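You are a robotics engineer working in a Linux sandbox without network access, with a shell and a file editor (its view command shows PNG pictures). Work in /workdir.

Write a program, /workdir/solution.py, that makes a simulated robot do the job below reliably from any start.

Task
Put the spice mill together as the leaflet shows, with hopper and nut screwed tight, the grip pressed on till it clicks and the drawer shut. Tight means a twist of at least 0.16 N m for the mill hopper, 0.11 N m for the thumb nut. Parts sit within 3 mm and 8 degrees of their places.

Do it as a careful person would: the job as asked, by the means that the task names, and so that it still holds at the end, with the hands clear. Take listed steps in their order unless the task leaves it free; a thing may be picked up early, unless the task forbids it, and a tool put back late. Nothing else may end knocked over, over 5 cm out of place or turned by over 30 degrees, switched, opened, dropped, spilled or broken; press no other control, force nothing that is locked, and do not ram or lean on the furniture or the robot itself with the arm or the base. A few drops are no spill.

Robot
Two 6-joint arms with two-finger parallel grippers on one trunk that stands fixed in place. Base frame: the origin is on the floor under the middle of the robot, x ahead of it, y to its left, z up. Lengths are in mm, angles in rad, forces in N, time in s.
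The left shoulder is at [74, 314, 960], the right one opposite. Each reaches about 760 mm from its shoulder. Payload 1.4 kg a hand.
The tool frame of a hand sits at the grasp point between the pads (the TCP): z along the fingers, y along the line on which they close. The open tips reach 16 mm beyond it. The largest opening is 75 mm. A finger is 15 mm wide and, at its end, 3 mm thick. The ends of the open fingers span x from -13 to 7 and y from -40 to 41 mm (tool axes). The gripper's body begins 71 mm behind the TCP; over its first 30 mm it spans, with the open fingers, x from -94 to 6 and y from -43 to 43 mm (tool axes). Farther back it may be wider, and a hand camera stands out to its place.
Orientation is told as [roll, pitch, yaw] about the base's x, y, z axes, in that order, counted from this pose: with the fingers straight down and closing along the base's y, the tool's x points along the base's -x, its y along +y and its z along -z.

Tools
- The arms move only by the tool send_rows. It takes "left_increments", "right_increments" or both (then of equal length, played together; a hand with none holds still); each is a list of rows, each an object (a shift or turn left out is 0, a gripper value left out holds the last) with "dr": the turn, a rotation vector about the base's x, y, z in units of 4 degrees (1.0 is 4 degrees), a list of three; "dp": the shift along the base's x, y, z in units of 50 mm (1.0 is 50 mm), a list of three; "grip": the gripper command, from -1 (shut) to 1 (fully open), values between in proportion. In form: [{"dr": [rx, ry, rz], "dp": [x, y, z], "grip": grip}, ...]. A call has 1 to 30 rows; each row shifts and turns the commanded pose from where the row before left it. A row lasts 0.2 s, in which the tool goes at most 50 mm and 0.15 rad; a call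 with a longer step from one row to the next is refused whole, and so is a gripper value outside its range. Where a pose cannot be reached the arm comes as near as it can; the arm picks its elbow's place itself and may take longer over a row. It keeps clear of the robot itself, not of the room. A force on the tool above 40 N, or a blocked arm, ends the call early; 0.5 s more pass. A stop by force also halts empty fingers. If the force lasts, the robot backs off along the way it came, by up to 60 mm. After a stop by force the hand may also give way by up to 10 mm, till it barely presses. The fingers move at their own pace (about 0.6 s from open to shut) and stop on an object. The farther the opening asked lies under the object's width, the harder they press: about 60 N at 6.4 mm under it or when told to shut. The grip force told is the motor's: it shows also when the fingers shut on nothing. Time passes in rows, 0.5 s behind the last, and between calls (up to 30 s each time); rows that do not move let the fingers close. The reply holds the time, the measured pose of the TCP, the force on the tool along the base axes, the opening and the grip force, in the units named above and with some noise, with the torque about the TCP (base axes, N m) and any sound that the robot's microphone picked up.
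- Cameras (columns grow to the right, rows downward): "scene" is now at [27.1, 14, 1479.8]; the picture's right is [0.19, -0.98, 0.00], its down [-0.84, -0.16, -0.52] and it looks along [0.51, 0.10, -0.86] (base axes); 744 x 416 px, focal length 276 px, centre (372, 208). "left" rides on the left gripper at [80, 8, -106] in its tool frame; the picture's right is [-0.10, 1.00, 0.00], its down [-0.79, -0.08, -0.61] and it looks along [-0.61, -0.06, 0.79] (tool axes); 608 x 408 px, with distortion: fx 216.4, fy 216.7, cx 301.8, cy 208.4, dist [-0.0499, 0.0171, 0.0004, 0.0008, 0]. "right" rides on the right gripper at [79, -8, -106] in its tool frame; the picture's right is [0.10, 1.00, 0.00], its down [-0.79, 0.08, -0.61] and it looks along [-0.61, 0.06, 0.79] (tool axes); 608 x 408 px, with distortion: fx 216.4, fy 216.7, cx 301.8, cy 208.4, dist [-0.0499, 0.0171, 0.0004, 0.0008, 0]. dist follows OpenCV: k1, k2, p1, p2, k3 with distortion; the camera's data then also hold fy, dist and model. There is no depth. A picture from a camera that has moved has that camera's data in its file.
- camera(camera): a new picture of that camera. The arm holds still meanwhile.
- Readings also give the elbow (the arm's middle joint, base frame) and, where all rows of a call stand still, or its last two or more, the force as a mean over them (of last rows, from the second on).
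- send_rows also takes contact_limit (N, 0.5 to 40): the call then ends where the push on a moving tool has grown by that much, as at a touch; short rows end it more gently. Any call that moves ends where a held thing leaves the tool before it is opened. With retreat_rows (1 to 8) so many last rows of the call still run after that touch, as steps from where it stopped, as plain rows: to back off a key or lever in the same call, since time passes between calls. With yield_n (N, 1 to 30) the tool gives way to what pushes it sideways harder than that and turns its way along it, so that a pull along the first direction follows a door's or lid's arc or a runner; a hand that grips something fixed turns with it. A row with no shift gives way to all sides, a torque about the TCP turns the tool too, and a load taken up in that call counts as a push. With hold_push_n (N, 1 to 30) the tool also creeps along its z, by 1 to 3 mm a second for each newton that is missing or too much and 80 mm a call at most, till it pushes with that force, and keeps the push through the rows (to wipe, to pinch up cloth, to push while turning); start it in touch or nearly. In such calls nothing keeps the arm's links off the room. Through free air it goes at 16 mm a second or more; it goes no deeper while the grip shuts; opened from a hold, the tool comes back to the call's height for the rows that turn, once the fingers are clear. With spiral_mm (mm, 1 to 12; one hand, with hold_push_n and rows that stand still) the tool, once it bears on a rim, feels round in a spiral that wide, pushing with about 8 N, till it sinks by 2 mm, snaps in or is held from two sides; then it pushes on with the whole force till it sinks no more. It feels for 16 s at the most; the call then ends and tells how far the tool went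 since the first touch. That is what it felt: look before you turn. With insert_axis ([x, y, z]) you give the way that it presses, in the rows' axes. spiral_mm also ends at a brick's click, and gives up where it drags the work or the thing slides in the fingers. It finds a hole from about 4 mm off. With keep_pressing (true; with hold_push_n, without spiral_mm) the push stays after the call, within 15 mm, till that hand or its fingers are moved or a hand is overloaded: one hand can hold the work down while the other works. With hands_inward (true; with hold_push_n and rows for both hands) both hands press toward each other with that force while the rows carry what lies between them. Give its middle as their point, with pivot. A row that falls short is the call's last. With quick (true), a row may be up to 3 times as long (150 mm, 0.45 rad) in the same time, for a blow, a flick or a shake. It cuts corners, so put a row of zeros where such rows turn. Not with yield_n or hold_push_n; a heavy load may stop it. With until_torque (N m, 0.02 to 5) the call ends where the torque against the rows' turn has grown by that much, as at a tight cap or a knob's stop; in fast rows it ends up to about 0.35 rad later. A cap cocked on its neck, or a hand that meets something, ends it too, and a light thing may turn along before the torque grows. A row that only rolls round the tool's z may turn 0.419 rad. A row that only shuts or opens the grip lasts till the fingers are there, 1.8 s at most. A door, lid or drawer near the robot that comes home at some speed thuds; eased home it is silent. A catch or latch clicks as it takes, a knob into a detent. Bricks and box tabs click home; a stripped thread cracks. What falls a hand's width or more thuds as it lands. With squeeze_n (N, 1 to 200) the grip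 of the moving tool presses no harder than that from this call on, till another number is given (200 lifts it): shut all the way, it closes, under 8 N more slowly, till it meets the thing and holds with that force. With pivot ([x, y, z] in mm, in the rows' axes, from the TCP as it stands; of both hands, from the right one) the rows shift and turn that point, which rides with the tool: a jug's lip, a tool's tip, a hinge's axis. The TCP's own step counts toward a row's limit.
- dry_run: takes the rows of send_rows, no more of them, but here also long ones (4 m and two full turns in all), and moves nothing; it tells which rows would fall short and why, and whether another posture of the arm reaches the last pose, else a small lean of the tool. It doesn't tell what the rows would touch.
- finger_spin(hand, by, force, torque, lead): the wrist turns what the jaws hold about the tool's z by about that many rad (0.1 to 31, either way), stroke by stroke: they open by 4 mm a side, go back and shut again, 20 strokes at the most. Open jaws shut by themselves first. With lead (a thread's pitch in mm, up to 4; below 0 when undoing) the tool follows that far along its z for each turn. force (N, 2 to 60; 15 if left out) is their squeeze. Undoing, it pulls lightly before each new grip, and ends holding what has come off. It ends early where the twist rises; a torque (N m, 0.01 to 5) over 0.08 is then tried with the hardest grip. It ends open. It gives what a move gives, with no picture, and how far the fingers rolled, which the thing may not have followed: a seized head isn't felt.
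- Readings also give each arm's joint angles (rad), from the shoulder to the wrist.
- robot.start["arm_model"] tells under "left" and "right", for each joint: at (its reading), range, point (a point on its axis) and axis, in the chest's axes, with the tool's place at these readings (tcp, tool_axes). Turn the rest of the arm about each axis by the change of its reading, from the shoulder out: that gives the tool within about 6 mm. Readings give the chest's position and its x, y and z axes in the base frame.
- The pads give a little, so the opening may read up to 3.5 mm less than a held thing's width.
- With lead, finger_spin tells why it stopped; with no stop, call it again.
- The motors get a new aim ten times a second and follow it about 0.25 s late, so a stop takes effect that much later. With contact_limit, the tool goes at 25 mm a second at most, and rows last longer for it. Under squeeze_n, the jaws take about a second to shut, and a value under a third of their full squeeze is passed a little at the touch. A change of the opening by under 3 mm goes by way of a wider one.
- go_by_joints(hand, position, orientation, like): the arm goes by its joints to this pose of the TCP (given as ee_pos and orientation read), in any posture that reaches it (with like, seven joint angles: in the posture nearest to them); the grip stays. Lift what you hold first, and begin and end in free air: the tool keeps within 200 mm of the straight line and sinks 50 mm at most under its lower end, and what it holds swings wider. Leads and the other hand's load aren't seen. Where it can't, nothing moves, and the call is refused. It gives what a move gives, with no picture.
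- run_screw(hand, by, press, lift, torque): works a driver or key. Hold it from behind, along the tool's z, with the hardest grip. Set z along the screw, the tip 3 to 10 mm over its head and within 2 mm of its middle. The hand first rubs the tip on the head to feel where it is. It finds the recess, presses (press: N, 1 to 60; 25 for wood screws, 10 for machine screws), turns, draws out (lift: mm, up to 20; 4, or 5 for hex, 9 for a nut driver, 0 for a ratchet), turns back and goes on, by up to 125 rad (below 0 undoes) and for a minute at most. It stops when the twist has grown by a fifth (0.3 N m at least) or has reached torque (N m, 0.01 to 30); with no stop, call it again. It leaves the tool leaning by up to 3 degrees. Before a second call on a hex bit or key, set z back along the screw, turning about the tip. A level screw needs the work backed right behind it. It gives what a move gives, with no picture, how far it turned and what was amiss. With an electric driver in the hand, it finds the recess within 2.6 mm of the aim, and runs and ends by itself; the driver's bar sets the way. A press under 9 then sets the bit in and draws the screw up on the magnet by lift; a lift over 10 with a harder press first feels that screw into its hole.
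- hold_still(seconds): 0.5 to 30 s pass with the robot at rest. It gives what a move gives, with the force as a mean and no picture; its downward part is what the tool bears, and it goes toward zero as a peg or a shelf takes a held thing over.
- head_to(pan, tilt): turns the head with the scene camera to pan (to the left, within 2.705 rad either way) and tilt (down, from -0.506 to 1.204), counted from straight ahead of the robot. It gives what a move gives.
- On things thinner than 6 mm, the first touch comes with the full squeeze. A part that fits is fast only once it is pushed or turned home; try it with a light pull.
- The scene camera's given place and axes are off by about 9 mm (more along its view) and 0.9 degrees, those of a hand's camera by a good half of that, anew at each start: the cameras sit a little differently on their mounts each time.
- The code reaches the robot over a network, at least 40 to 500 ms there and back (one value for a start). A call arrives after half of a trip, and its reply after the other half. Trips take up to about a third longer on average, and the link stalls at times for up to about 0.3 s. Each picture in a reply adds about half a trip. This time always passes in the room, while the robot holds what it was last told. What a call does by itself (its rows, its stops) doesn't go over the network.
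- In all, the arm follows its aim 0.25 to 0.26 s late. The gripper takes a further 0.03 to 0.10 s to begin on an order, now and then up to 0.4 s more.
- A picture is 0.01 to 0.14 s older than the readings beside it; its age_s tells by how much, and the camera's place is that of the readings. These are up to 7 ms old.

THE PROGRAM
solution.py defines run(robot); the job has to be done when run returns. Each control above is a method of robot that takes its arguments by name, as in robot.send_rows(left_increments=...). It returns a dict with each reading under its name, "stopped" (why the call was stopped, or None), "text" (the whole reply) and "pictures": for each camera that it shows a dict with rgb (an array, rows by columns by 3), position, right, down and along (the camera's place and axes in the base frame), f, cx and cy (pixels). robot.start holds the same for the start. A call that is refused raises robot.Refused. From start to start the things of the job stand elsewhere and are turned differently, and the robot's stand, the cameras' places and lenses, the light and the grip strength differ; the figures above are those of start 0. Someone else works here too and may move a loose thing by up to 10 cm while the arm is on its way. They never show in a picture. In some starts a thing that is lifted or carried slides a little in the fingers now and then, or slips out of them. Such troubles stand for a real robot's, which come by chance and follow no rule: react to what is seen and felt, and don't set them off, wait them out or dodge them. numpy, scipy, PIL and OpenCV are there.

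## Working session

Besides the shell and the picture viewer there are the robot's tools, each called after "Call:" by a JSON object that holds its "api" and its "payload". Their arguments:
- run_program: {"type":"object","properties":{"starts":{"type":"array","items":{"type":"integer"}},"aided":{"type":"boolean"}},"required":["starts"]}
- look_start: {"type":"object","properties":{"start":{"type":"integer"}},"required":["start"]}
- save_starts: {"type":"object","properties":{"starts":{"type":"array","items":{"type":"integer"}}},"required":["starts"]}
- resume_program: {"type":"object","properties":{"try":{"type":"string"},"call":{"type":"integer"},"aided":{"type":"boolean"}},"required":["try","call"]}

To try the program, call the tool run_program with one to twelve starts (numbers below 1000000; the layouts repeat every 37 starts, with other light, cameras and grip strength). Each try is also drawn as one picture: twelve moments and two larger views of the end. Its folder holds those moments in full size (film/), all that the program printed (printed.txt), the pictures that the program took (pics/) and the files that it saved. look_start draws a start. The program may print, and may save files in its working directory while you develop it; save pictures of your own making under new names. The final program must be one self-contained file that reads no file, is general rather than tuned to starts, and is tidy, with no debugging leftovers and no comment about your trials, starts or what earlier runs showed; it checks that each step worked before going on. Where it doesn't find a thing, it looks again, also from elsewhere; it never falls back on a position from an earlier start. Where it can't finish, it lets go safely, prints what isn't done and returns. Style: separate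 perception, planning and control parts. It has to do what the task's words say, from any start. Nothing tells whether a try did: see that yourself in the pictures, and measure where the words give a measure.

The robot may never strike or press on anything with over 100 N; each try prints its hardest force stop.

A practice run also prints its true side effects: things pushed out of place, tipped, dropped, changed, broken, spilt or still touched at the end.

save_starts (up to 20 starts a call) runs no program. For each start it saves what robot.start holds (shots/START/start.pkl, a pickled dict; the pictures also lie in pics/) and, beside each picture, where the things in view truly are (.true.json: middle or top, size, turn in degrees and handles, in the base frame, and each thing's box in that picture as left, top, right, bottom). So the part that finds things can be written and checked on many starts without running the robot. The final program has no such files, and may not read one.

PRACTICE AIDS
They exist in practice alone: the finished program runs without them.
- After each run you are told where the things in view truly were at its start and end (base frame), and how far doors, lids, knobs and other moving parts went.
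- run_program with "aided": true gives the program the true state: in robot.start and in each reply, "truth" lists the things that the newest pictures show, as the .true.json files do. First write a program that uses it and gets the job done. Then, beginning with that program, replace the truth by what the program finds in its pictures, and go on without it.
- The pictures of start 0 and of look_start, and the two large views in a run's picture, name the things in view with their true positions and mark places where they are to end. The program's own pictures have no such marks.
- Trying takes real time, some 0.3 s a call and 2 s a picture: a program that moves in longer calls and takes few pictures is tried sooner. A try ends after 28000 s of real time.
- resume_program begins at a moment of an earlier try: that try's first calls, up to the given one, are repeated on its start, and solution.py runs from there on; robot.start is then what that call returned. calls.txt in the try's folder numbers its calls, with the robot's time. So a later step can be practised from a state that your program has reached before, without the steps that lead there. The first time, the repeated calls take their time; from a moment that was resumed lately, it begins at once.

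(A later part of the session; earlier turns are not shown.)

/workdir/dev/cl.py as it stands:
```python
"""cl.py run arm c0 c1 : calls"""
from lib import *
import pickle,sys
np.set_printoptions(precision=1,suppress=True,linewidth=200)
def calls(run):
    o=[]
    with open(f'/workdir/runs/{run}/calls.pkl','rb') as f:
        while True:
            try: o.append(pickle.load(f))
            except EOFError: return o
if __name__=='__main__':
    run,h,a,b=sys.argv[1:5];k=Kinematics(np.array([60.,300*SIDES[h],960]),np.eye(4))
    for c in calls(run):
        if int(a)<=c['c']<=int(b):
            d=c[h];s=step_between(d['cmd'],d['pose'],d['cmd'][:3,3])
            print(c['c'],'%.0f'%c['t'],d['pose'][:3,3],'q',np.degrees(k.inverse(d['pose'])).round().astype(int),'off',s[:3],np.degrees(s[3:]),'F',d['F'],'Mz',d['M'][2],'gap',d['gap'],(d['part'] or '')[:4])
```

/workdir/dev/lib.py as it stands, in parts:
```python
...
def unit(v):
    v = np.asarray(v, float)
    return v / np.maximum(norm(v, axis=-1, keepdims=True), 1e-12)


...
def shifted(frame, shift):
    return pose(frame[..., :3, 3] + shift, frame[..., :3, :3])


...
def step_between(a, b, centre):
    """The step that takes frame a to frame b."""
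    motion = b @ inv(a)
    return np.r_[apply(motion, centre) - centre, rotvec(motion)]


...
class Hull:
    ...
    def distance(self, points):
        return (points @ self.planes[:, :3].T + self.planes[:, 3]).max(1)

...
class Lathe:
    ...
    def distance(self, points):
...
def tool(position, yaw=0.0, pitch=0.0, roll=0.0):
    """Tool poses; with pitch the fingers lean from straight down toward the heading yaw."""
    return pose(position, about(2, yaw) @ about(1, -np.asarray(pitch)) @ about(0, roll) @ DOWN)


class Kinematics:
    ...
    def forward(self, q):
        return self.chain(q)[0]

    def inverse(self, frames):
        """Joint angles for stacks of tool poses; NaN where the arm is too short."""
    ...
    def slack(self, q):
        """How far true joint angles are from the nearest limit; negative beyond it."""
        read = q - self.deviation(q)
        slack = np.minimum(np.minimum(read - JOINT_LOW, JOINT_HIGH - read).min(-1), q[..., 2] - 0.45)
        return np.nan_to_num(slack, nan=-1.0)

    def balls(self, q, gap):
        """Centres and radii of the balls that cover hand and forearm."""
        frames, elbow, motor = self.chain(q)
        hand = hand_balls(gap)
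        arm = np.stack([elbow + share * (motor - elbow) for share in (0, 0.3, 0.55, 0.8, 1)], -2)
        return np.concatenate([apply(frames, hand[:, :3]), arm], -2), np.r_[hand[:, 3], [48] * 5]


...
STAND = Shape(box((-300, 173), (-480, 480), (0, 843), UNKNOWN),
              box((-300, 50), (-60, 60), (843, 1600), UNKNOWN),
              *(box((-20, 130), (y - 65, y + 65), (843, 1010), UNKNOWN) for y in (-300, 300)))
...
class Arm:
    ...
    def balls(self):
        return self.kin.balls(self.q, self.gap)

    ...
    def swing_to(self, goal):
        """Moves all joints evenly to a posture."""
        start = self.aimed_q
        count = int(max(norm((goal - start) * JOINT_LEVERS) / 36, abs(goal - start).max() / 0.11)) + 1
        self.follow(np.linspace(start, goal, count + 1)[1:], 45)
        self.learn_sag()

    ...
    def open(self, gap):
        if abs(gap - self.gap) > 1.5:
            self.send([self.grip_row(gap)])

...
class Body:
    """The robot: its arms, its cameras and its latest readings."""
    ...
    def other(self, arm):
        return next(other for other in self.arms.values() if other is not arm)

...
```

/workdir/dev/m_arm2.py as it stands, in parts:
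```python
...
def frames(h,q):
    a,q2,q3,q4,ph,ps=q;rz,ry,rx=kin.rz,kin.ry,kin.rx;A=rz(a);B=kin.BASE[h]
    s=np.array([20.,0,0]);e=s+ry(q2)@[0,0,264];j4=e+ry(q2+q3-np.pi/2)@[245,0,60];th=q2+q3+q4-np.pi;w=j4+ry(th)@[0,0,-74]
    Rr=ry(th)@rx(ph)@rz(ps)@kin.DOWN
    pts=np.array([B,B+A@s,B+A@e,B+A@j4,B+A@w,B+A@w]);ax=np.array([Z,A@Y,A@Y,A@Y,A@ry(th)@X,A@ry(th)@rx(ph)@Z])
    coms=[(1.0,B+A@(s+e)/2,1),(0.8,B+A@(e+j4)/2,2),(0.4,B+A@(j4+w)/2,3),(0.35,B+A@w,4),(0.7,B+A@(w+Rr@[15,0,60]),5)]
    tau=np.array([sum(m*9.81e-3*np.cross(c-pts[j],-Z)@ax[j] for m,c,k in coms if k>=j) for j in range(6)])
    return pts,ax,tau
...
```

```bash
cd /workdir/dev; python3 cl.py 029_start130 right 74 122; grep -v '^[23]' ../runs/029_start143/log.txt | cut -c3-230 | grep -n -B8 -A22 "slipped\|left the tool" | head -90; python3 rp.py ../v/a.png 2 800 full 029_start130:21,22,23,25
```

```text
74 183 [259.2 164.8 817.8] q [ 67  58  53  60 -12 -55] off [-1.9  0.3  3.4] [-0.2 -0.1  0.1] F [0.9, 0.2, -0.1] Mz -0.02 gap 55.9 draw
76 185 [261.8 163.3 801.6] q [ 66  59  57  55 -12 -53] off [-1.4  0.1  3.9] [ 0.1 -0.4 -0.2] F [-0.9, -1.1, -0.6] Mz -0.02 gap 55.9 draw
77 186 [261.8 163.8 801.1] q [ 66  59  57  56 -12 -53] off [-1.8 -0.6  1.8] [ 0.  -0.5 -0.2] F [-0.3, -2.7, 0.0] Mz -0.02 gap 55.9 draw
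78 191 [299.6 173.7 799.2] q [ 63  70  35  68 -12 -60] off [-2.5 -0.   1.8] [-0.1 -0.2 -0.2] F [-2.0, -2.3, -0.6] Mz -0.05 gap 55.9 draw
79 193 [298.5 174.7 800.1] q [ 63  70  34  68 -12 -60] off [-1.4  1.1  0.9] [ 0.1 -0.1  0.2] F [-0.6, -1.5, 0.2] Mz 0.0 gap 70.9 
80 194 [298.5 176.7 821. ] q [ 63  71  29  73 -12 -60] off [0.3 1.7 3.9] [ 0.4 -0.1  0.1] F [-2.3, -3.9, -1.2] Mz 0.02 gap 70.9 
81 195 [297.8 175.5 818.3] q [ 63  70  30  72 -13 -60] off [-0.4  0.5  1.2] [ 0.  -0.3  0.2] F [0.7, 0.1, -0.4] Mz 0.03 gap 56.2 
82 197 [288.6 169.2 857.9] q [ 64  65  31  73 -10 -44] off [ 14.1  17.  -34.4] [  2.   -1.7 -15.1] F [1.1, -0.3, 0.5] Mz 0.03 gap 54.9 
83 198 [288.1 168.9 855.8] q [ 64  66  31  73 -10 -44] off [-0.5 -0.3 -2.1] [-0.3  0.1  0.1] F [-0.1, -0.2, 0.2] Mz 0.02 gap 70.9 
84 200 [288.1 168.3 856.2] q [ 64  66  29  75 -10 -44] off [-0.5 -0.9 -1.7] [-0.6  0.3  0.1] F [-0.9, -1.4, 0.2] Mz 0.02 gap 54.9 
85 205 [293.6 154.8 856.3] q [69 58 48 70 -5 83] off [ 0.3 -1.8 -6.1] [ 0.1 -0.8 -0.2] F [2.1, 4.6, 0.5] Mz 0.01 gap 54.9 
86 207 [265.3 175.4 841.1] q [ 71  58  50  70   0 110] off [ 0.3 -1.2 -3.2] [ 0.8 -0.6 -0.2] F [-1.6, -3.4, -1.1] Mz 0.02 gap 54.9 
88 208 [265.8 175.5 841.3] q [ 71  58  50  70   0 110] off [ 0.8 -1.1 -3. ] [ 0.9 -0.6  0. ] F [-0.7, 1.0, -0.5] Mz -0.04 gap 33.8 
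89 209 [255.9 172.  815.1] q [ 72  58  57  65   1 110] off [ 0.5 -1.9 -5.7] [ 0.3 -0.5  0.2] F [0.6, -0.4, 0.4] Mz 0.02 gap 33.8 
90 210 [255.4 172.3 815.6] q [ 72  58  57  65   1 110] off [-0.1 -2.4 -8.1] [ 0.2 -0.5  0.3] F [-0.2, 1.9, -0.1] Mz 0.03 gap 33.8 
91 211 [255.9 173.1 809.1] q [ 72  58  58  63   1 110] off [ 0.7 -0.1 12.2] [ 1.3 -0.9  0.4] F [0.4, 0.3, 0.7] Mz -0.02 gap 33.8 
92 212 [255.7 173.3 809.5] q [ 72  58  57  64   1 110] off [ 0.5  0.1 12.6] [ 1.  -0.7  0.4] F [-0.2, -1.3, -0.4] Mz 0.0 gap 50.0 
93 214 [255.3 173.  877.9] q [ 72  55  47  76   1 110] off [-0.1 -1.4  4. ] [ 0.3 -0.4  0.3] F [-1.6, -5.0, -0.9] Mz 0.01 gap 50.0 
94 215 [255.7 173.3 878.2] q [ 72  55  47  76   1 110] off [ 0.3 -1.1  4.3] [ 0.4 -0.3  0.3] F [0.0, 0.5, 0.2] Mz 0.02 gap 54.9 
95 216 [262.6 176.9 858.3] q [ 71  56  50  72   0 110] off [-2.4  0.3 14. ] [ 1.8 -0.7  0.4] F [-1.8, -4.6, 0.5] Mz 0.0 gap 54.9 
97 218 [263.2 175.6 855.6] q [ 71  56  50  72   0 110] off [-1.8 -1.  11.3] [ 1.4 -0.5  0.3] F [-0.4, -1.8, -0.5] Mz -0.05 gap 33.8 
98 220 [258.2 168.9 822. ] q [ 72  57  56  66   0 110] off [-0.7 -2.1  8.5] [ 0.8 -0.5  0.7] F [1.1, 4.0, 0.3] Mz 0.02 gap 33.8 
99 220 [257.4 168.9 821.7] q [ 72  57  56  66   1 109] off [-0.6 -3.   6.2] [ 0.5 -0.7  0.3] F [-1.9, -4.6, -0.5] Mz 0.05 gap 33.8 
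100 221 [260.  173.9 827.1] q [ 72  57  54  67   0 110] off [-0.9  0.5 11.5] [ 1.  -0.8  0. ] F [1.3, 3.6, -0.3] Mz -0.01 gap 33.8 
101 222 [259.3 170.3 804.2] q [ 72  58  59  62   1 110] off [-0.2 -0.2 13.2] [ 1.3 -1.   0.1] F [0.3, 0.5, 0.2] Mz -0.01 gap 33.8 
102 223 [259.2 173.1 806.1] q [ 72  59  57  63   1 110] off [ 0.9 -0.5 10.8] [ 1.  -0.8  0. ] F [-0.6, -1.3, -0.6] Mz 0.0 gap 33.8 
103 224 [259.  173.2 806. ] q [ 72  59  57  64   1 110] off [ 0.7 -0.4 10.7] [ 1.  -0.7  0.2] F [0.1, 0.1, 0.1] Mz -0.04 gap 50.0 
104 226 [257.9 173.4 872.9] q [ 72  56  47  76   1 110] off [-0.6 -1.6  5.3] [ 0.4 -0.5  0.3] F [-0.7, -4.4, -1.2] Mz -0.01 gap 50.0 
105 227 [258.6 173.4 873.1] q [ 72  55  47  75   1 110] off [ 0.1 -1.6  5.5] [ 0.6 -0.5  0.3] F [0.3, 2.0, -0.3] Mz 0.02 gap 54.9 
106 228 [261.2 176.8 856.7] q [ 72  57  49  72   0 110] off [-3.8  0.2 12.4] [ 1.4 -0.5  0.4] F [-1.9, -5.6, -0.6] Mz 0.03 gap 54.9 
108 230 [261.8 176.6 855.5] q [ 71  57  49  72   1 110] off [-3.2 -0.  11.2] [ 1.4 -0.4  0.3] F [-0.3, -1.3, -0.6] Mz 0.01 gap 33.8 
109 231 [257.9 171.4 824.2] q [ 72  57  56  66   0 110] off [-1.3 -0.3 10. ] [ 1.  -0.4  0.6] F [0.6, 1.7, 0.3] Mz 0.01 gap 33.8 
110 232 [258.7 172.9 824.2] q [ 72  57  55  66   0 109] off [-1.3 -1.3  7.7] [ 0.9 -0.4  0.2] F [1.2, 2.3, 0.3] Mz -0.01 gap 33.8 
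111 233 [258.  171.3 823.7] q [ 72  57  56  66   0 109] off [-0.9 -0.4  8.1] [ 1.2 -0.7 -0.1] F [0.6, 3.3, -0.7] Mz -0.04 gap 33.8 
112 234 [259.  171.2 806.5] q [ 72  58  57  64   1 109] off [-1.2 -0.1 12.7] [ 1.  -0.6 -0. ] F [0.2, 0.1, 1.0] Mz -0.02 gap 33.8 
113 235 [258.8 171.9 804.5] q [ 72  58  58  63   1 110] off [-0.4 -0.7 11. ] [ 1.1 -0.2 -0.1] F [-0.4, 0.5, 0.4] Mz -0.01 gap 33.8 
114 236 [258.7 172.3 804.1] q [ 72  58  58  62   1 110] off [-0.5 -0.3 10.6] [ 1.4 -0.2 -0.1] F [0.9, -0.3, 0.2] Mz -0.01 gap 50.0 
115 238 [259.5 172.1 868.9] q [ 71  55  49  74   1 110] off [-0.6 -2.   3.4] [ 0.4 -0.1 -0. ] F [-1.0, 0.2, -0.7] Mz 0.04 gap 50.0 
116 239 [259.6 172.3 869.7] q [ 71  55  49  74   1 110] off [-0.5 -1.8  4.2] [ 0.5 -0.1 -0. ] F [-0.5, -0.1, 0.0] Mz 0.04 gap 54.9 
117 240 [264.5 174.5 855.6] q [ 71  57  49  72   1 110] off [-0.5 -2.1 11.3] [ 1.2 -0.3 -0.1] F [0.4, 2.1, 0.0] Mz -0.02 gap 54.9 
119 242 [264.  174.6 854.3] q [ 71  57  49  72   0 110] off [-1. -2. 10.] [ 1.1 -0.3 -0.1] F [-1.5, -0.9, -1.1] Mz 0.01 gap 33.8 
120 243 [258.6 170.6 823.8] q [ 72  57  56  66   1 110] off [ 1.  -2.3  9. ] [ 1.2 -0.2  0.2] F [1.0, 1.3, 0.3] Mz 0.02 gap 33.8 
121 244 [257.1 171.9 810.7] q [ 72  58  57  64   0 110] off [ 0.1 -0.5 16.1] [ 1.3 -0.3  0.4] F [0.5, 0.5, 0.5] Mz 0.01 gap 33.8 
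122 245 [257.1 171.8 808.8] q [ 72  58  58  63   1 109] off [ 0.1 -0.6 14.2] [ 1.4 -0.3 -0. ] F [0.6, 0.6, 0.4] Mz 0.03 gap 50.0 
111- 577s c336 #56 held 0.52 [ 0.2 -0.   1. ] [-0.   0.5 -0.1]; wide 0.53 [1.1 0.  0.6] [-0.1  0.3 -0.1] |true err [-2.2 -1.6  2.3] tilt 1 dyaw -0.2 own tilt 1.1
112- 586s c342 #57 MOVE crank left mount hold (0, 0, 9) pitch 45>45 gap 38 cost 5.1 to [547.  32. 908.]
113- 596s c346 #58 close crank 0.49 (0.63) at [ 453. -208.  771.] tilt 0 |true err [ 3.5 -2.5  4.8] tilt 0 dyaw -0.9
114- 610s c352 #60 find crank 0.59 (0.78) at [ 447. -207.  766.] tilt 0 |true err [-2.3 -1.3  0.3] tilt 0 dyaw -0.7
115- 610s c352 #60 MOVE crank left mount hold (0, 0, 9) pitch 45>45 gap 38 cost 5.1 to [547.  32. 908.]
116- 624s c356 #61 close crank 0.50 (0.65) at [ 451. -210.  771.] tilt 0 |true err [ 1.5 -4.4  4.7] tilt 0 dyaw -1.0
117- 632s c363 #61 picked gap 20.0 miss [-1.2 -1.3  3.2]
118- 636s c365 #61 STOP None heard thud
119: 636s c365 #61 SETBACK the crank slipped out of the fingers
120- 650s c371 #63 mill 0.76 [-0.4 -1.1  1.2] [-0.14  0.13 -0.05]
121- 650s c371 #63 on mill? crank 0.11 [  1.2   1.1 149.3]
122- 652s c373 #64 find crank 0.48 (0.50) at [579. -53. 766.] tilt 0 |true err [5.2 9.8 4.1] tilt 90 dyaw -3.0
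123- 655s c375 #65 find crank 0.50 (0.52) at [577. -52. 766.] tilt 0 |true err [ 3.4 10.9  3.9] tilt 90 dyaw -2.6
124- 660s c378 #66 find crank 0.50 (0.53) at [576. -53. 767.] tilt 0 |true err [ 2.3 10.3  5.5] tilt 90 dyaw 178.6
125- 665s c380 #67 find crank 0.50 (0.53) at [587. -54. 766.] tilt 0 |true err [12.9  8.4  3.6] tilt 90 dyaw 173.5
126- 671s c383 #68 find crank 0.53 (0.59) at [573. -57. 766.] tilt 0 |true err [-0.7  5.7  4.1] tilt 90 dyaw 179.2
127- 676s c385 #69 find crank 0.50 (0.54) at [577. -46. 766.] tilt 0 |true err [ 3.5 16.6  3.6] tilt 90 dyaw 178.2
128- 682s c387 #70 find crank 0.54 (0.58) at [587. 543. 754.] tilt 0 |true err [ 13.  606.   -8.3] tilt 90 dyaw -118.3
129- 687s c389 #71 find crank 0.54 (0.58) at [587. 543. 754.] tilt 0 |true err [ 13.  606.   -8.3] tilt 90 dyaw -118.3
130- 700s c393 #72 find crank 0.49 (0.49) at [575. -49. 765.] tilt 0 |true err [ 1.5 13.7  3.2] tilt 90 dyaw 2.4
131- 705s c395 #73 find crank 0.36 (0.66) at [692. 175. 777.] tilt 38 |true err [118.5 238.3  14.7] tilt 90 dyaw -25.6
132- 711s c397 #74 find crank 0.29 (0.41) at [684. 257. 777.] tilt 39 |true err [110.3 320.3  15.2] tilt 90 dyaw -26.7
133- 718s c399 #75 find crank 0.21 (0.44) at [673. 195. 774.] tilt 33 |true err [ 99.  257.5  12.5] tilt 90 dyaw -24.8
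134- 718s c399 #75 SETBACK the crank is not to be found
135- 731s c404 #77 mill 0.76 [-0.3 -1.1  1.2] [-0.18  0.1  -0.09]
136- 731s c404 #77 on mill? crank 0.12 [  1.6   1.1 149.4]
137- 734s c406 #78 find crank 0.49 (0.53) at [578. -53. 766.] tilt 0 |true err [ 4.4 10.   4.2] tilt 90 dyaw -3.1
138- 736s c408 #79 find crank 0.50 (0.50) at [577. -52. 766.] tilt 0 |true err [ 3.2 10.5  4.2] tilt 90 dyaw -3.1
139- 741s c411 #80 find crank 0.51 (0.53) at [576. -52. 767.] tilt 0 |true err [ 2.5 10.4  5.4] tilt 90 dyaw 179.3
140- 747s c413 #81 find crank 0.51 (0.54) at [585. -52. 766.] tilt 0 |true err [11.  10.8  3.8] tilt 90 dyaw 173.4
141- 754s c416 #82 find crank 0.53 (0.60) at [574. -57. 766.] tilt 0 |true err [0.1 5.8 4.1] tilt 90 dyaw 180.0
```

View /workdir/v/a.png

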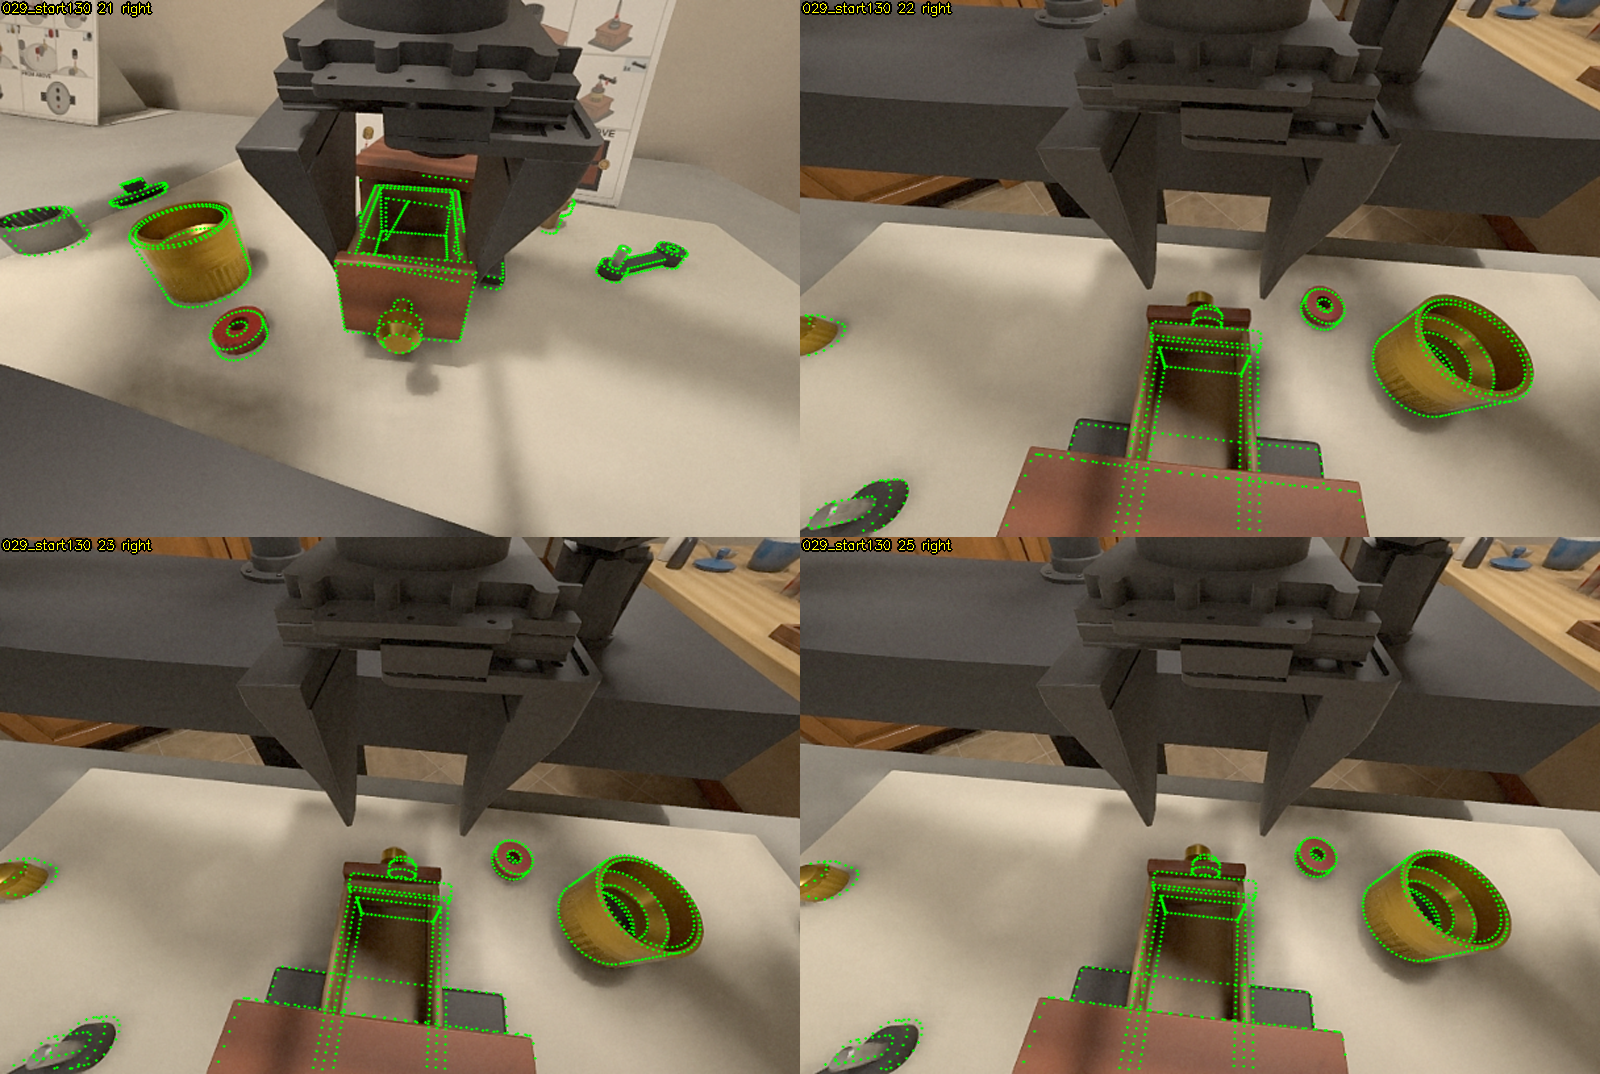

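```bash
cd /workdir; ls runs/029_start130 | head -30; sed -n 86,104p runs/029_start130/calls.txt | cut -c1-400
```

```text
calls.pkl
calls.txt
film
film.png
log.txt
pics
printed.txt
solution.py
view_000.pkl
view_001.pkl
view_002.pkl
view_003.pkl
view_004.pkl
view_005.pkl
view_006.pkl
view_007.pkl
view_008.pkl
view_009.pkl
view_010.pkl
view_011.pkl
view_012.pkl
view_013.pkl
view_014.pkl
view_015.pkl
view_016.pkl
view_017.pkl
view_018.pkl
view_019.pkl
view_020.pkl
view_021.pkl
86 206.6 s send_rows
87 206.8 s camera
88 208.4 s send_rows
89 209.4 s send_rows
90 210.3 s send_rows
91 211.4 s send_rows
92 212.4 s send_rows
93 214.1 s send_rows
94 215.4 s send_rows
95 216.3 s send_rows
96 216.5 s camera
97 218.2 s send_rows
98 219.5 s send_rows
99 220.4 s send_rows
100 221.2 s send_rows
101 222.3 s send_rows
102 223.2 s send_rows
103 224.2 s send_rows
104 225.9 s send_rows
```

```bash
cd /workdir/dev; python3 cl.py 029_start143 left 353 368; python3 rp.py ../v/a.png 2 800 raw 029_start143:61,64,68,70
```

```text
353 616 [ 224.   493.2 1005.6] q [ 42   5  95  83   2 -44] off [ 3.2  1.3 -1.3] [0.5 0.3 0.2] F [0.5, -0.9, -0.8] Mz 0.01 gap 49.6 
354 622 [517.1   0.5 967.6] q [-38  36  69  35  20  10] off [ 1.   2.8 -0.3] [0.3 0.5 0.1] F [0.2, 0.3, 0.2] Mz -0.06 gap 49.6 
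355 624 [ 423.  -173.3  804.7] q [-58  60  61  22  25  24] off [ 1.3  3.  -2.1] [0.5 0.4 0.3] F [-2.0, 4.1, 0.1] Mz -0.05 gap 49.6 
357 626 [ 424.1 -174.5  806.4] q [-58  60  62  22  25  24] off [ 2.4  1.8 -0.4] [0.1 0.1 0.3] F [-0.5, 1.0, 0.1] Mz -0.02 gap 38.5 
358 627 [ 427.9 -179.2  785.7] q [-58  63  61  19  25  23] off [ 3.9  3.2 -1.8] [0.2 0.1 0.8] F [-2.2, 3.5, 0.0] Mz 0.04 gap 38.5 
359 628 [ 423.4 -178.4  784.3] q [-58  63  61  19  25  24] off [ 1.8  1.9 -5. ] [0.3 0.3 0.5] F [2.9, -3.8, -2.1] Mz -0.01 gap 38.5 
360 629 [ 425.1 -180.7  786.7] q [-58  63  61  19  25  24] off [-1.   0.6 -2.1] [0.3 0.2 0.2] F [3.9, -3.6, -1.4] Mz -0.03 gap 38.5 
361 630 [ 425.6 -178.3  768.8] q [-58  64  62  16  25  23] off [0.3 0.2 3.6] [-0.1 -0.   0.2] F [-0.6, 0.2, 1.2] Mz 0.01 gap 38.5 
362 631 [ 424.7 -180.9  769.3] q [-58  65  61  17  25  24] off [0.7 0.7 3.3] [-0.  -0.   0.3] F [-1.2, 1.9, 1.1] Mz -0.01 gap 38.5 
363 632 [ 425.3 -182.   769.7] q [-58  65  61  17  25  23] off [ 1.3 -0.4  3.7] [-0.  -0.2  0.3] F [0.0, 1.4, -0.1] Mz 0.02 gap 20.0 
364 633 [ 423.7 -179.5  808.3] q [-58  61  58  24  25  23] off [ -0.5   4.7 -11.9] [1.4 0.8 0.3] F [-0.7, 2.7, 0.0] Mz 0.0 gap 20.0 cran
365 636 [529.6 -11.6 952.2] q [-29  45  54  45 -23 -28] off [-0.2  0.9 -3.6] [ 0.2 -0.2  0.5] F [-1.7, 0.7, -1.3] Mz 0.05 gap 0.0 cran
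366 638 [528.3 -11.6 953.1] q [-29  45  54  46 -23 -29] off [-1.5  0.9 -2.7] [ 0.4 -0.   0.3] F [-0.8, 0.7, 0.0] Mz 0.01 gap 15.9 
367 639 [ 526.9   -8.5 1011.9] q [-29  51  30  65 -23 -29] off [-0.3  2.9 -1.2] [0.3 0.3 0.3] F [3.9, -2.0, 1.7] Mz 0.03 gap 15.9 
368 644 [ 223.1  491.6 1001.8] q [ 42   4  96  82   1 -44] off [ 2.3 -0.3 -5.1] [0.2 0.  0.2] F [-0.7, -0.9, -0.5] Mz -0.02 gap 15.9 
```

View /workdir/v/a.png

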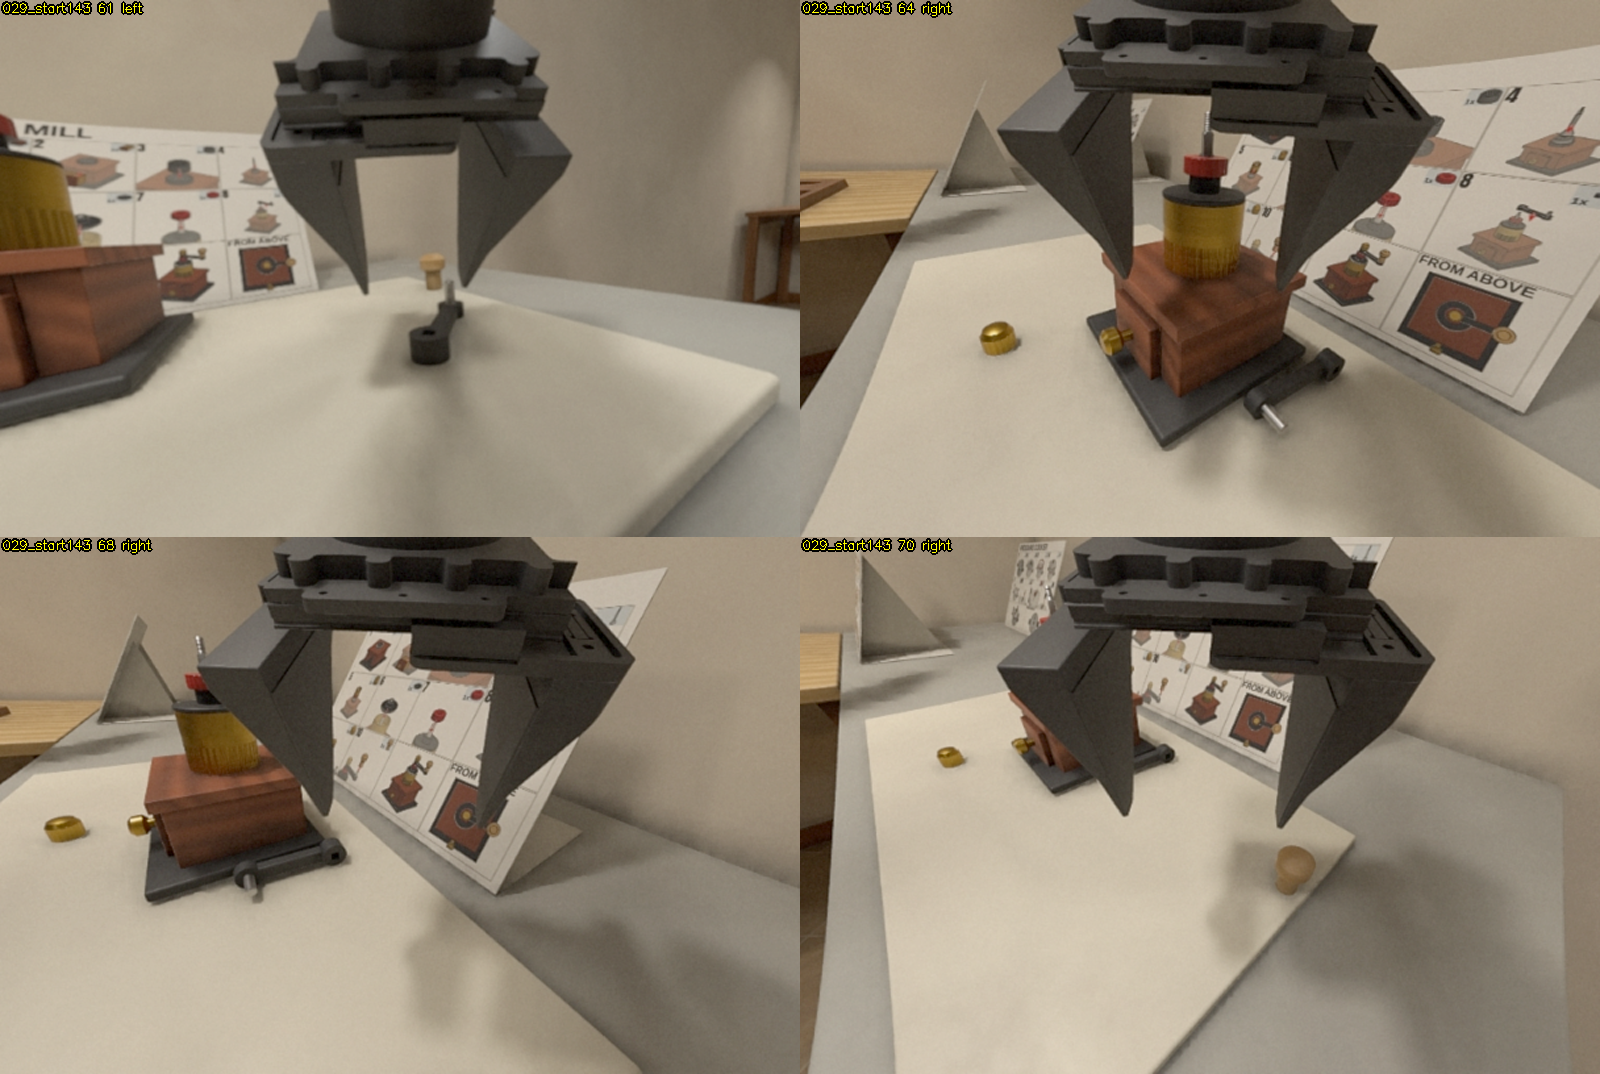

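```bash
cd /workdir; grep -h -i -o ".\{0,120\}\(short\|reach\|clear of\).\{0,200\}" runs/0[01]*/printed.txt | sort | uniq -c | sort -rn | head -12; cd dev; python3 - <<'E'
from cl import *
C=calls('029_start130')
import pickle
np.set_printoptions(precision=4,suppress=True)
for c in C:
    if c['c'] in (89,90,91,92): print(c['c'],repr(c['right']['cmd'].tolist()))
E
```

```text
      1 {'stopped': None, 'text': 'right hand would fall short: row 1 (row 1: joint 4 at its end (1 is at the shoulder); short by 339.0 mm and 0.0 rad; no clear posture reaches the last pose from here)', 'right hand would fall short': 'row 1 (row 1: joint 4 at its end (1 is at the shoulder); short by 339.0 mm and 0.0 rad; no
      1  clear posture reaches the last pose from here)', 'truth': [{'name': 'spice mill case', 'centre': [466.0, 106.0, 796.0], 'size': [140.0, 140.0, 88.0], 'yaw': -92.0, 'tilt': 0, 'foot_top_z': [752.0, 840.0]}, {'name': 'spi
89 [[0.9995759006959827, 0.02558224492230587, -0.013912853501362612, 255.40488909880435], [0.025744993466711184, -0.9996006896502959, 0.011647169701341092, 173.906237265952], [-0.013609337207014231, -0.012000416467272868, -0.9998353744219085, 820.8044611118138], [0.0, 0.0, 0.0, 1.0]]
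90 [[0.999594720737654, 0.025430636492436858, -0.012793631267195956, 255.47644684049652], [0.025606421491752497, -0.9995772714109211, 0.013769156004799527, 174.6518952711706], [-0.012438064632335467, -0.014091174766048658, -0.9998233510685347, 823.6690052091758], [0.0, 0.0, 0.0, 1.0]]
91 [[0.999583676261332, 0.024238056657997543, -0.015652180721048983, 255.16933123332805], [0.02430590117514292, -0.9996959171484284, 0.004158894664053717, 173.23749941907835], [-0.015546617636800038, -0.004537603575259746, -0.9998688478164769, 796.9444178790708], [0.0, 0.0, 0.0, 1.0]]
92 [[0.999583676261332, 0.024238056657997543, -0.015652180721048983, 255.16933123332805], [0.02430590117514292, -0.9996959171484284, 0.004158894664053717, 173.23749941907835], [-0.015546617636800038, -0.004537603575259746, -0.9998688478164769, 796.9444178790708], [0.0, 0.0, 0.0, 1.0]]
```

```bash
cd /workdir; cat > solution.py <<'E'
import numpy as np
def run(robot):
    def show(r):
        print({k:v for k,v in r.items() if k not in('pictures','truth','text') and not k.startswith('left') and 'chest' not in k and 'arm_model' not in k})
    show(robot.start)
    rows=[{"dp":[0,0,-0.25]}]*2
    print(robot.dry_run(right_increments=rows)['text'])
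    print(robot.dry_run(right_increments=[{"dp":[0,0,-0.1]}]*8)['text'])
    r=robot.send_rows(right_increments=rows);show(r);print(r['text'][:600])
    r=robot.send_rows(right_increments=[{}]);show(r)
    r=robot.send_rows(right_increments=[{"dp":[0,0,0.5]}]*2);show(r)
    r=robot.send_rows(right_increments=[{"dp":[0.5,0,0]}]);show(r)
    print(robot.dry_run(right_increments=[{"dp":[0,0,-0.1]}]*14)['text'])
    print(robot.dry_run(right_increments=[{"dp":[0,0,-1.1]}]+[{"dp":[-0.1,0,0]}]*14)['text'])
E
```

```text
(no output)
```

Call:
{"api": "resume_program", "payload": {"try": "029_start130", "call": 90}}

```text
start 130: the program ran to its end; ended at 215 s after 8 calls; force stops 0; side effects: none; picture: runs/030_start130/film.png
truly, at the start (base frame, mm): spice mill case middle [399.0, 173.0, 796.0], turned -90.0 degrees; spice drawer middle [248.0, 32.0, 774.0], turned 48.0 degrees; ring burr middle [275.0, 486.0, 764.0], turned 117.0 degrees; burr spindle middle [444.0, 333.0, 814.0], turned -90.0 degrees; hopper cover middle [375.0, 513.0, 757.0], turned -63.0 degrees; thrust collar middle [238.0, 258.0, 757.0], turned -122.0 degrees; mill crank middle [396.0, -17.0, 766.0], turned 123.0 degrees; mill hopper middle [278.0, 319.0, 777.0], turned 77.0 degrees; thumb nut middle [298.0, -103.0, 762.0], turned 31.0 degrees; crank grip middle [221.0, 193.0, 771.0], turned 54.0 degrees; pastry board middle [354.0, 173.0, 753.0], turned -90.0 degrees
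truly, at the end (base frame, mm): spice mill case middle [399.0, 173.0, 796.0], turned -90.0 degrees; spice drawer middle [310.0, 170.0, 785.0], turned -87.0 degrees; ring burr middle [275.0, 486.0, 764.0], turned 117.0 degrees; burr spindle middle [444.0, 333.0, 814.0], turned -90.0 degrees; hopper cover middle [375.0, 513.0, 757.0], turned -63.0 degrees; thrust collar middle [238.0, 258.0, 757.0], turned -122.0 degrees; mill crank middle [396.0, -17.0, 766.0], turned 123.0 degrees; mill hopper middle [278.0, 319.0, 777.0], turned 77.0 degrees; thumb nut middle [298.0, -103.0, 762.0], turned 31.0 degrees; crank grip middle [448.0, 55.0, 771.0], turned -27.0 degrees; pastry board middle [354.0, 173.0, 753.0], turned -90.0 degrees; mill leaflet middle [657.0, 152.0, 873.0], turned -93.0 degrees
pproached as far as the arm can': "row 2 (row 2: the arm would meet the robot's body; short by 12.0 mm and 0.0 rad)", "right joints allow a turn about the tool's z of": [0.0, 0.0], 'head pan, tilt': [0.255, 1.065]}
time: 211.7
left_ee_pos: [218.1, 503.8, 1006.7]
left_orientation: [0.014, -0.009, -0.004]
left_ft_force: [-0.2, -0.4, 0.1]
left_torque: [0.04, 0.02, -0.03]
left_finger_gap: 75.0
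left_grip_force: 0.0
left_joint angles: [-0.787, 0.044, 0.0, 1.674, 1.408, 1.574, -0.791]
left_elbow: [82.0, 322.0, 1223.9]
right_ee_pos: [256.1, 174.1, 812.0]
right_orientation: [-0.028, 0.0, -3.11]
right_ft_force: [-0.2, -0.6, -0.1]
right_torque: [-0.02, -0.01, 0.05]
right_finger_gap: 33.8
right_grip_force: 0.1
right_joint angles: [1.257, 1.005, 0.0, 1.004, 1.107, 1.562, -1.916]
right_elbow: [135.0, -69.0, 1102.0]
ri
{'stopped': None, 'time': 212.5, 'right_ee_pos': [256.1, 174.0, 812.0], 'right_orientation': [-0.028, 0.0, -3.11], 'right_ft_force': [0.0, 0.0, -0.1], 'right_mean force': [-0.02, -0.3, 0.0], 'right_torque': [0.0, -0.02, 0.01], 'right_finger_gap': 33.8, 'right_grip_force': 0.0, 'right_joint angles': [1.257, 1.005, 0.0, 1.004, 1.107, 1.562, -1.916], 'right_elbow': [135.0, -69.0, 1102.0], "right joints allow a turn about the tool's z of": [0.0, 0.0], 'head pan, tilt': [0.255, 1.065]}
{'stopped': None, 'time': 213.6, 'right_ee_pos': [256.5, 171.0, 852.4], 'right_orientation': [-0.016, -0.005, -3.11], 'right_ft_force': [1.1, 2.3, -0.1], 'right_torque': [0.01, -0.04, -0.01], 'right_finger_gap': 33.8, 'right_grip_force': 0.1, 'right_joint angles': [1.253, 0.977, 0.0, 0.892, 1.258, 1.562, -1.918], 'right_elbow': [134.0, -73.1, 1108.0], "right joints allow a turn about the tool's z of": [0.524, 0.0], 'head pan, tilt': [0.255, 1.065]}
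{'stopped': None, 'time': 214.4, 'right_ee_pos': [280.1, 173.2, 862.5], 'right_orientation': [-0.037, 0.004, -3.114], 'right_ft_force': [-2.1, -4.7, 0.2], 'right_torque': [0.02, -0.01, -0.02], 'right_finger_gap': 33.8, 'right_grip_force': 0.1, 'right_joint angles': [1.21, 1.007, 0.0, 0.798, 1.302, 1.56, -1.96], 'right_elbow': [146.0, -72.1, 1101.1], "right joints allow a turn about the tool's z of": [0.349, 0.0], 'head pan, tilt': [0.255, 1.065]}
every row is in reach
right hand would fall short: row 6, 7, 8, 9, 10, 11, 12, 13, 14, 15 (row 6: the arm would meet the robot's body; short by 4.0 mm and 0.0 rad; no clear posture reaches the last pose from here; it does with the tool turned by [-0.017, 0.524, 0.017] rad about the base axes)
```

```bash
cd /workdir; cut -c1-1500 runs/030_start130/printed.txt | head -8
```

```text
{'stopped': None, 'time': 210.3, 'right_ee_pos': [255.4, 172.2, 815.6], 'right_orientation': [-0.018, -0.003, -3.11], 'right_ft_force': [0.7, 1.2, 0.5], 'right_torque': [-0.03, -0.01, -0.02], 'right_finger_gap': 33.8, 'right_grip_force': 0.0, 'right_joint angles': [1.257, 1.005, 0.0, 0.988, 1.134, 1.562, -1.916], 'right_elbow': [135.0, -69.0, 1102.0], "right joints allow a turn about the tool's z of": [0.873, 0.0], 'head pan, tilt': [0.255, 1.065]}
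right hand would fall short: row 2 (row 2: the arm would meet the robot's body; short by 12.0 mm and 0.0 rad; no clear posture reaches the last pose from here; it does with the tool turned by [0.0, 0.262, 0.0] rad about the base axes)
right hand would fall short: row 3, 4, 5, 6, 7, 8 (row 3: the arm would meet the robot's body; short by 3.0 mm and 0.0 rad; no clear posture reaches the last pose from here; it does with the tool turned by [0.0, 0.262, 0.0] rad about the base axes)
{'stopped': None, 'time': 211.7, 'right_ee_pos': [256.1, 174.1, 812.0], 'right_orientation': [-0.028, 0.0, -3.11], 'right_ft_force': [-0.2, -0.6, -0.1], 'right_torque': [-0.02, -0.01, 0.05], 'right_finger_gap': 33.8, 'right_grip_force': 0.1, 'right_joint angles': [1.257, 1.005, 0.0, 1.004, 1.107, 1.562, -1.916], 'right_elbow': [135.0, -69.0, 1102.0], 'right hand out of reach, approached as far as the arm can': "row 2 (row 2: the arm would meet the robot's body; short by 12.0 mm and 0.0 rad)", "right joints allow a turn about the tool's z of": [0.0, 0.0], 'head pan, tilt': [0.255, 1.065]}
time: 211.7
left_ee_pos: [218.1, 503.8, 1006.7]
left_orientation: [0.014, -0.009, -0.004]
left_ft_force: [-0.2, -0.4, 0.1]
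```

```bash
cd /workdir; cat build.py; cat dev/ed.py; cat src/p1_math.py | head -120
```

```text
import glob,sys,re
def text(final=False,upto=99):
    out=''
    for f in sorted(glob.glob('/workdir/src/p[0-9]_*.py')):
        if int(f.split('/')[-1][1])<=upto: out+=open(f).read()
    if final: out=''.join(l for l in out.splitlines(True) if not l.rstrip().endswith('#dev'))
    return out
if __name__=='__main__':
    open('/workdir/dev/lib.py','w').write(text())
    if len(sys.argv)>1: open('/workdir/solution.py','w').write(text(sys.argv[1]=='final'))
P1,P2,P3,P4,P5,P6=['/workdir/src/'+n for n in('p1_math.py','p2_models.py','p3_perception.py','p4_planning.py','p5_control.py','p6_job.py')]
def sub(path,a,b,count=1):
    s=open(path).read()
    assert a in s,(path,a[:60])
    open(path,'w').write(s.replace(a,b,count))
def cut(path,start,end,new):
    s=open(path).read();i=s.index(start);j=s.index(end,i) if end else len(s)
    open(path,'w').write(s[:i]+new+s[j:])
"""Assembles the spice mill in the order of its leaflet.

Lengths are in mm, angles in rad, poses are 4 x 4 matrices.  The file has these parts:
geometry, models, perception, planning, control and the job itself.
"""
import copy
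import functools
import itertools
from dataclasses import dataclass, replace

import cv2
import numpy as np
from scipy import ndimage
from scipy.spatial import ConvexHull
from scipy.spatial.distance import cdist
from scipy.spatial.transform import Rotation
import sys; sys.path.insert(0, "/workdir/dev"); import spy; spy.G = globals()  #dev

# ======================================================================================
# Geometry
# ======================================================================================

X, Y, Z = np.eye(3)
norm = np.linalg.norm


def unit(v):
    v = np.asarray(v, float)
    return v / np.maximum(norm(v, axis=-1, keepdims=True), 1e-12)


def rot(vector):
    """Rotation matrix of a rotation vector."""
    return cv2.Rodrigues(np.array(vector, float))[0]


def rotvec(matrix):
    return Rotation.from_matrix(matrix[:3, :3]).as_rotvec()


def about(axis, angles):
    """Rotation matrices about the x, y or z axis (0, 1 or 2), one for each angle."""
    i, j = (axis + 1) % 3, (axis + 2) % 3
    out = np.zeros(np.shape(angles) + (3, 3))
    out[..., axis, axis] = 1
    out[..., i, i] = out[..., j, j] = np.cos(angles)
    out[..., j, i] = np.sin(angles)
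    out[..., i, j] = -out[..., j, i]
    return out


def pose(position=(0, 0, 0), rotation=np.eye(3)):
    out = np.zeros(np.broadcast_shapes(np.shape(position)[:-1], rotation.shape[:-2]) + (4, 4))
    out[..., :3, :3], out[..., :3, 3], out[..., 3, 3] = rotation, position, 1
    return out


def spun(angles):
    return pose(rotation=about(2, angles))


def inv(frame):
    return pose(-frame[:3, :3].T @ frame[:3, 3], frame[:3, :3].T)


def apply(frame, points):
    """Points taken out of a frame, or out of each of a stack of frames."""
    origin = frame[:3, 3] if frame.ndim == 2 else frame[..., None, :3, 3]
    return np.asarray(points, float) @ frame[..., :3, :3].swapaxes(-1, -2) + origin


def shifted(frame, shift):
    return pose(frame[..., :3, 3] + shift, frame[..., :3, :3])


def turned(frame, vector, centre):
    """The frame turned by a rotation vector about a point."""
    turn = rot(vector)
    return pose(centre + turn @ (frame[:3, 3] - centre), turn @ frame[:3, :3])


def stepped(frame, step, centre):
    """The frame after a step: a shift and a turn about a point, as six numbers."""
    return shifted(turned(frame, step[3:], centre), step[:3])


def step_between(a, b, centre):
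    """The step that takes frame a to frame b."""
    motion = b @ inv(a)
    return np.r_[apply(motion, centre) - centre, rotvec(motion)]


def aligned(frame, goal):
    """The frame moved onto the goal's origin and z axis with the least turn."""
    return pose(goal[:3, 3], rot(swing(frame[:3, 2], goal[:3, 2])) @ frame[:3, :3])


def revolved(frame, angles, centre):
    """The frame turned by each angle about the upright line through a point."""
    return pose(centre) @ spun(angles) @ shifted(frame, -centre)


def swing(a, b):
    """The shortest rotation vector that takes direction a to direction b."""
    axis = np.cross(a, b)
    if norm(axis) < 1e-9 and np.dot(a, b) < 0:
        return np.pi * unit(np.cross(a, X if abs(a[0]) < 0.9 else Y))
    return unit(axis) * np.arctan2(norm(axis), np.dot(a, b))


def angle_between(a, b):
    return np.arctan2(norm(np.cross(a, b)), np.dot(a, b))


def heading(v):
    return np.arctan2(v[1], v[0])


def level(angle):
    """The horizontal unit vector with that heading."""
```

```bash
cd /workdir; python3 build.py; cat > solution.py <<'E'
import sys; sys.path.insert(0,'/workdir/dev')
from lib import *
import pickle,re
def rows_between(frames):
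    out=[]
    for a,b in zip(frames,frames[1:]):
        s=step_between(a,b,a[:3,3]);out.append({'dp':(s[:3]/50).tolist(),'dr':(np.degrees(s[3:])/4).tolist()})
    return out
def run(robot):
    body=Body(robot);rng=np.random.default_rng(1);res=[]
    R,L=body.arms['right'],body.arms['left']
    def probe(arm,a,b,tag):
        k=arm.kin;qa,qb=k.inverse(a),k.inverse(b)
        path=list(k.forward(np.linspace(k.inverse(arm.command),qa,14)))+[b]
        try: t=robot.dry_run(**{arm.name+'_increments':rows_between(path)})['text']
        except robot.Refused as e: t='refused '+str(e)
        res.append(dict(tag=tag,arm=arm.name,a=a,b=b,text=t,other=body.other(arm).command,gap=arm.gap,ogap=body.other(arm).gap))
    for gap in (75,30):
        R.open(gap);n=0
        while n<170:
            p=[rng.uniform(150,290),rng.uniform(-560,230),940]
            a=tool(p,rng.uniform(-2.5,2.5),rng.uniform(-0.6,1.1),rng.normal(0,0.1))
            b=shifted(a,-190*Z) if n%2 else None
            if b is None:
                b=shifted(a,-rng.uniform(100,180)*Z);a=shifted(b,130*X)
            line=shifted(a,np.linspace(0,1,12)[:,None]*(b-a)[:3,3]);q=R.kin.inverse(line)
            if (R.kin.slack(q)<0.05).any(): continue
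            c,r=R.kin.balls(q,gap);d=(STAND.distance(c.reshape(-1,3),200).reshape(len(q),-1)-r)[:,:-5].min(1)
            if d[0]<40 or d.min()>5: continue
            probe(R,a,b,'stand');n+=1
    R.open(36);L.open(24)
    for yawl,pl,at in ((-1.3,0.9,[420,60,960]),(-0.6,0.6,[450,100,950]),(-1.6,1.2,[400,0,960])):
        goal=L.kin.inverse(tool(at,yawl,pl))
        if L.kin.slack(goal)<0.02: continue
        L.swing_to(goal);n=0
        oc,orr=L.kin.balls(L.kin.inverse(L.command),24)
        while n<70:
            b=tool(np.array(at)+rng.normal(0,30,3),rng.uniform(-1.5,2.5),rng.uniform(0.4,1.1))
            a=shifted(b,unit([rng.normal(0,0.4),-1,rng.uniform(0,0.5)])*200)
            line=shifted(a,np.linspace(0,1,12)[:,None]*(b-a)[:3,3]);q=R.kin.inverse(line)
            if (R.kin.slack(q)<0.05).any(): continue
            c,r=R.kin.balls(q,36);d=((cdist(c.reshape(-1,3),oc)-orr).min(1).reshape(len(q),-1)-r).min(1)
            if d[0]<45 or d.min()>-5: continue
            probe(R,a,b,'arm');n+=1
    pickle.dump((res,R.kin.given_base,L.kin.given_base),open('probe.pkl','wb'))
E
```

```text
(no output)
```

Call:
{"api": "run_program", "payload": {"starts": [3]}}

```text
start 3: the program ran to its end; ended at 103 s after 556 calls; force stops 0; side effects: none; picture: runs/031_start3/film.png
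truly, at the start (base frame, mm): spice mill case middle [399.0, 102.0, 796.0], turned -90.0 degrees; spice drawer middle [300.0, -2.0, 774.0], turned -133.0 degrees; ring burr middle [249.0, 407.0, 764.0], turned 163.0 degrees; burr spindle middle [444.0, 262.0, 814.0], turned -90.0 degrees; hopper cover middle [421.0, 350.0, 762.0], turned 121.0 degrees; thrust collar middle [245.0, 223.0, 757.0], turned 159.0 degrees; mill crank middle [429.0, -68.0, 766.0], turned 27.0 degrees; mill hopper middle [294.0, 352.0, 777.0], turned 48.0 degrees; thumb nut middle [390.0, -218.0, 762.0], turned -57.0 degrees; crank grip middle [243.0, -30.0, 771.0], turned 26.0 degrees; pastry board middle [354.0, 102.0, 753.0], turned -90.0 degrees; mill leaflet middle [658.0, 102.0, 873.0], turned -90.0 degrees
truly, at the end (base frame, mm): spice mill case middle [399.0, 102.0, 796.0], turned -90.0 degrees; spice drawer middle [300.0, -2.0, 774.0], turned -133.0 degrees; ring burr middle [249.0, 407.0, 764.0], turned 163.0 degrees; burr spindle middle [444.0, 262.0, 814.0], turned -90.0 degrees; hopper cover middle [421.0, 350.0, 762.0], turned 121.0 degrees; thrust collar middle [245.0, 223.0, 757.0], turned 159.0 degrees; mill crank middle [429.0, -68.0, 766.0], turned 27.0 degrees; mill hopper middle [294.0, 352.0, 777.0], turned 48.0 degrees; thumb nut middle [390.0, -218.0, 762.0], turned -57.0 degrees; crank grip middle [243.0, -30.0, 771.0], turned 26.0 degrees; pastry board middle [354.0, 102.0, 753.0], turned -90.0 degrees; mill leaflet middle [658.0, 102.0, 873.0], turned -90.0 degrees
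```

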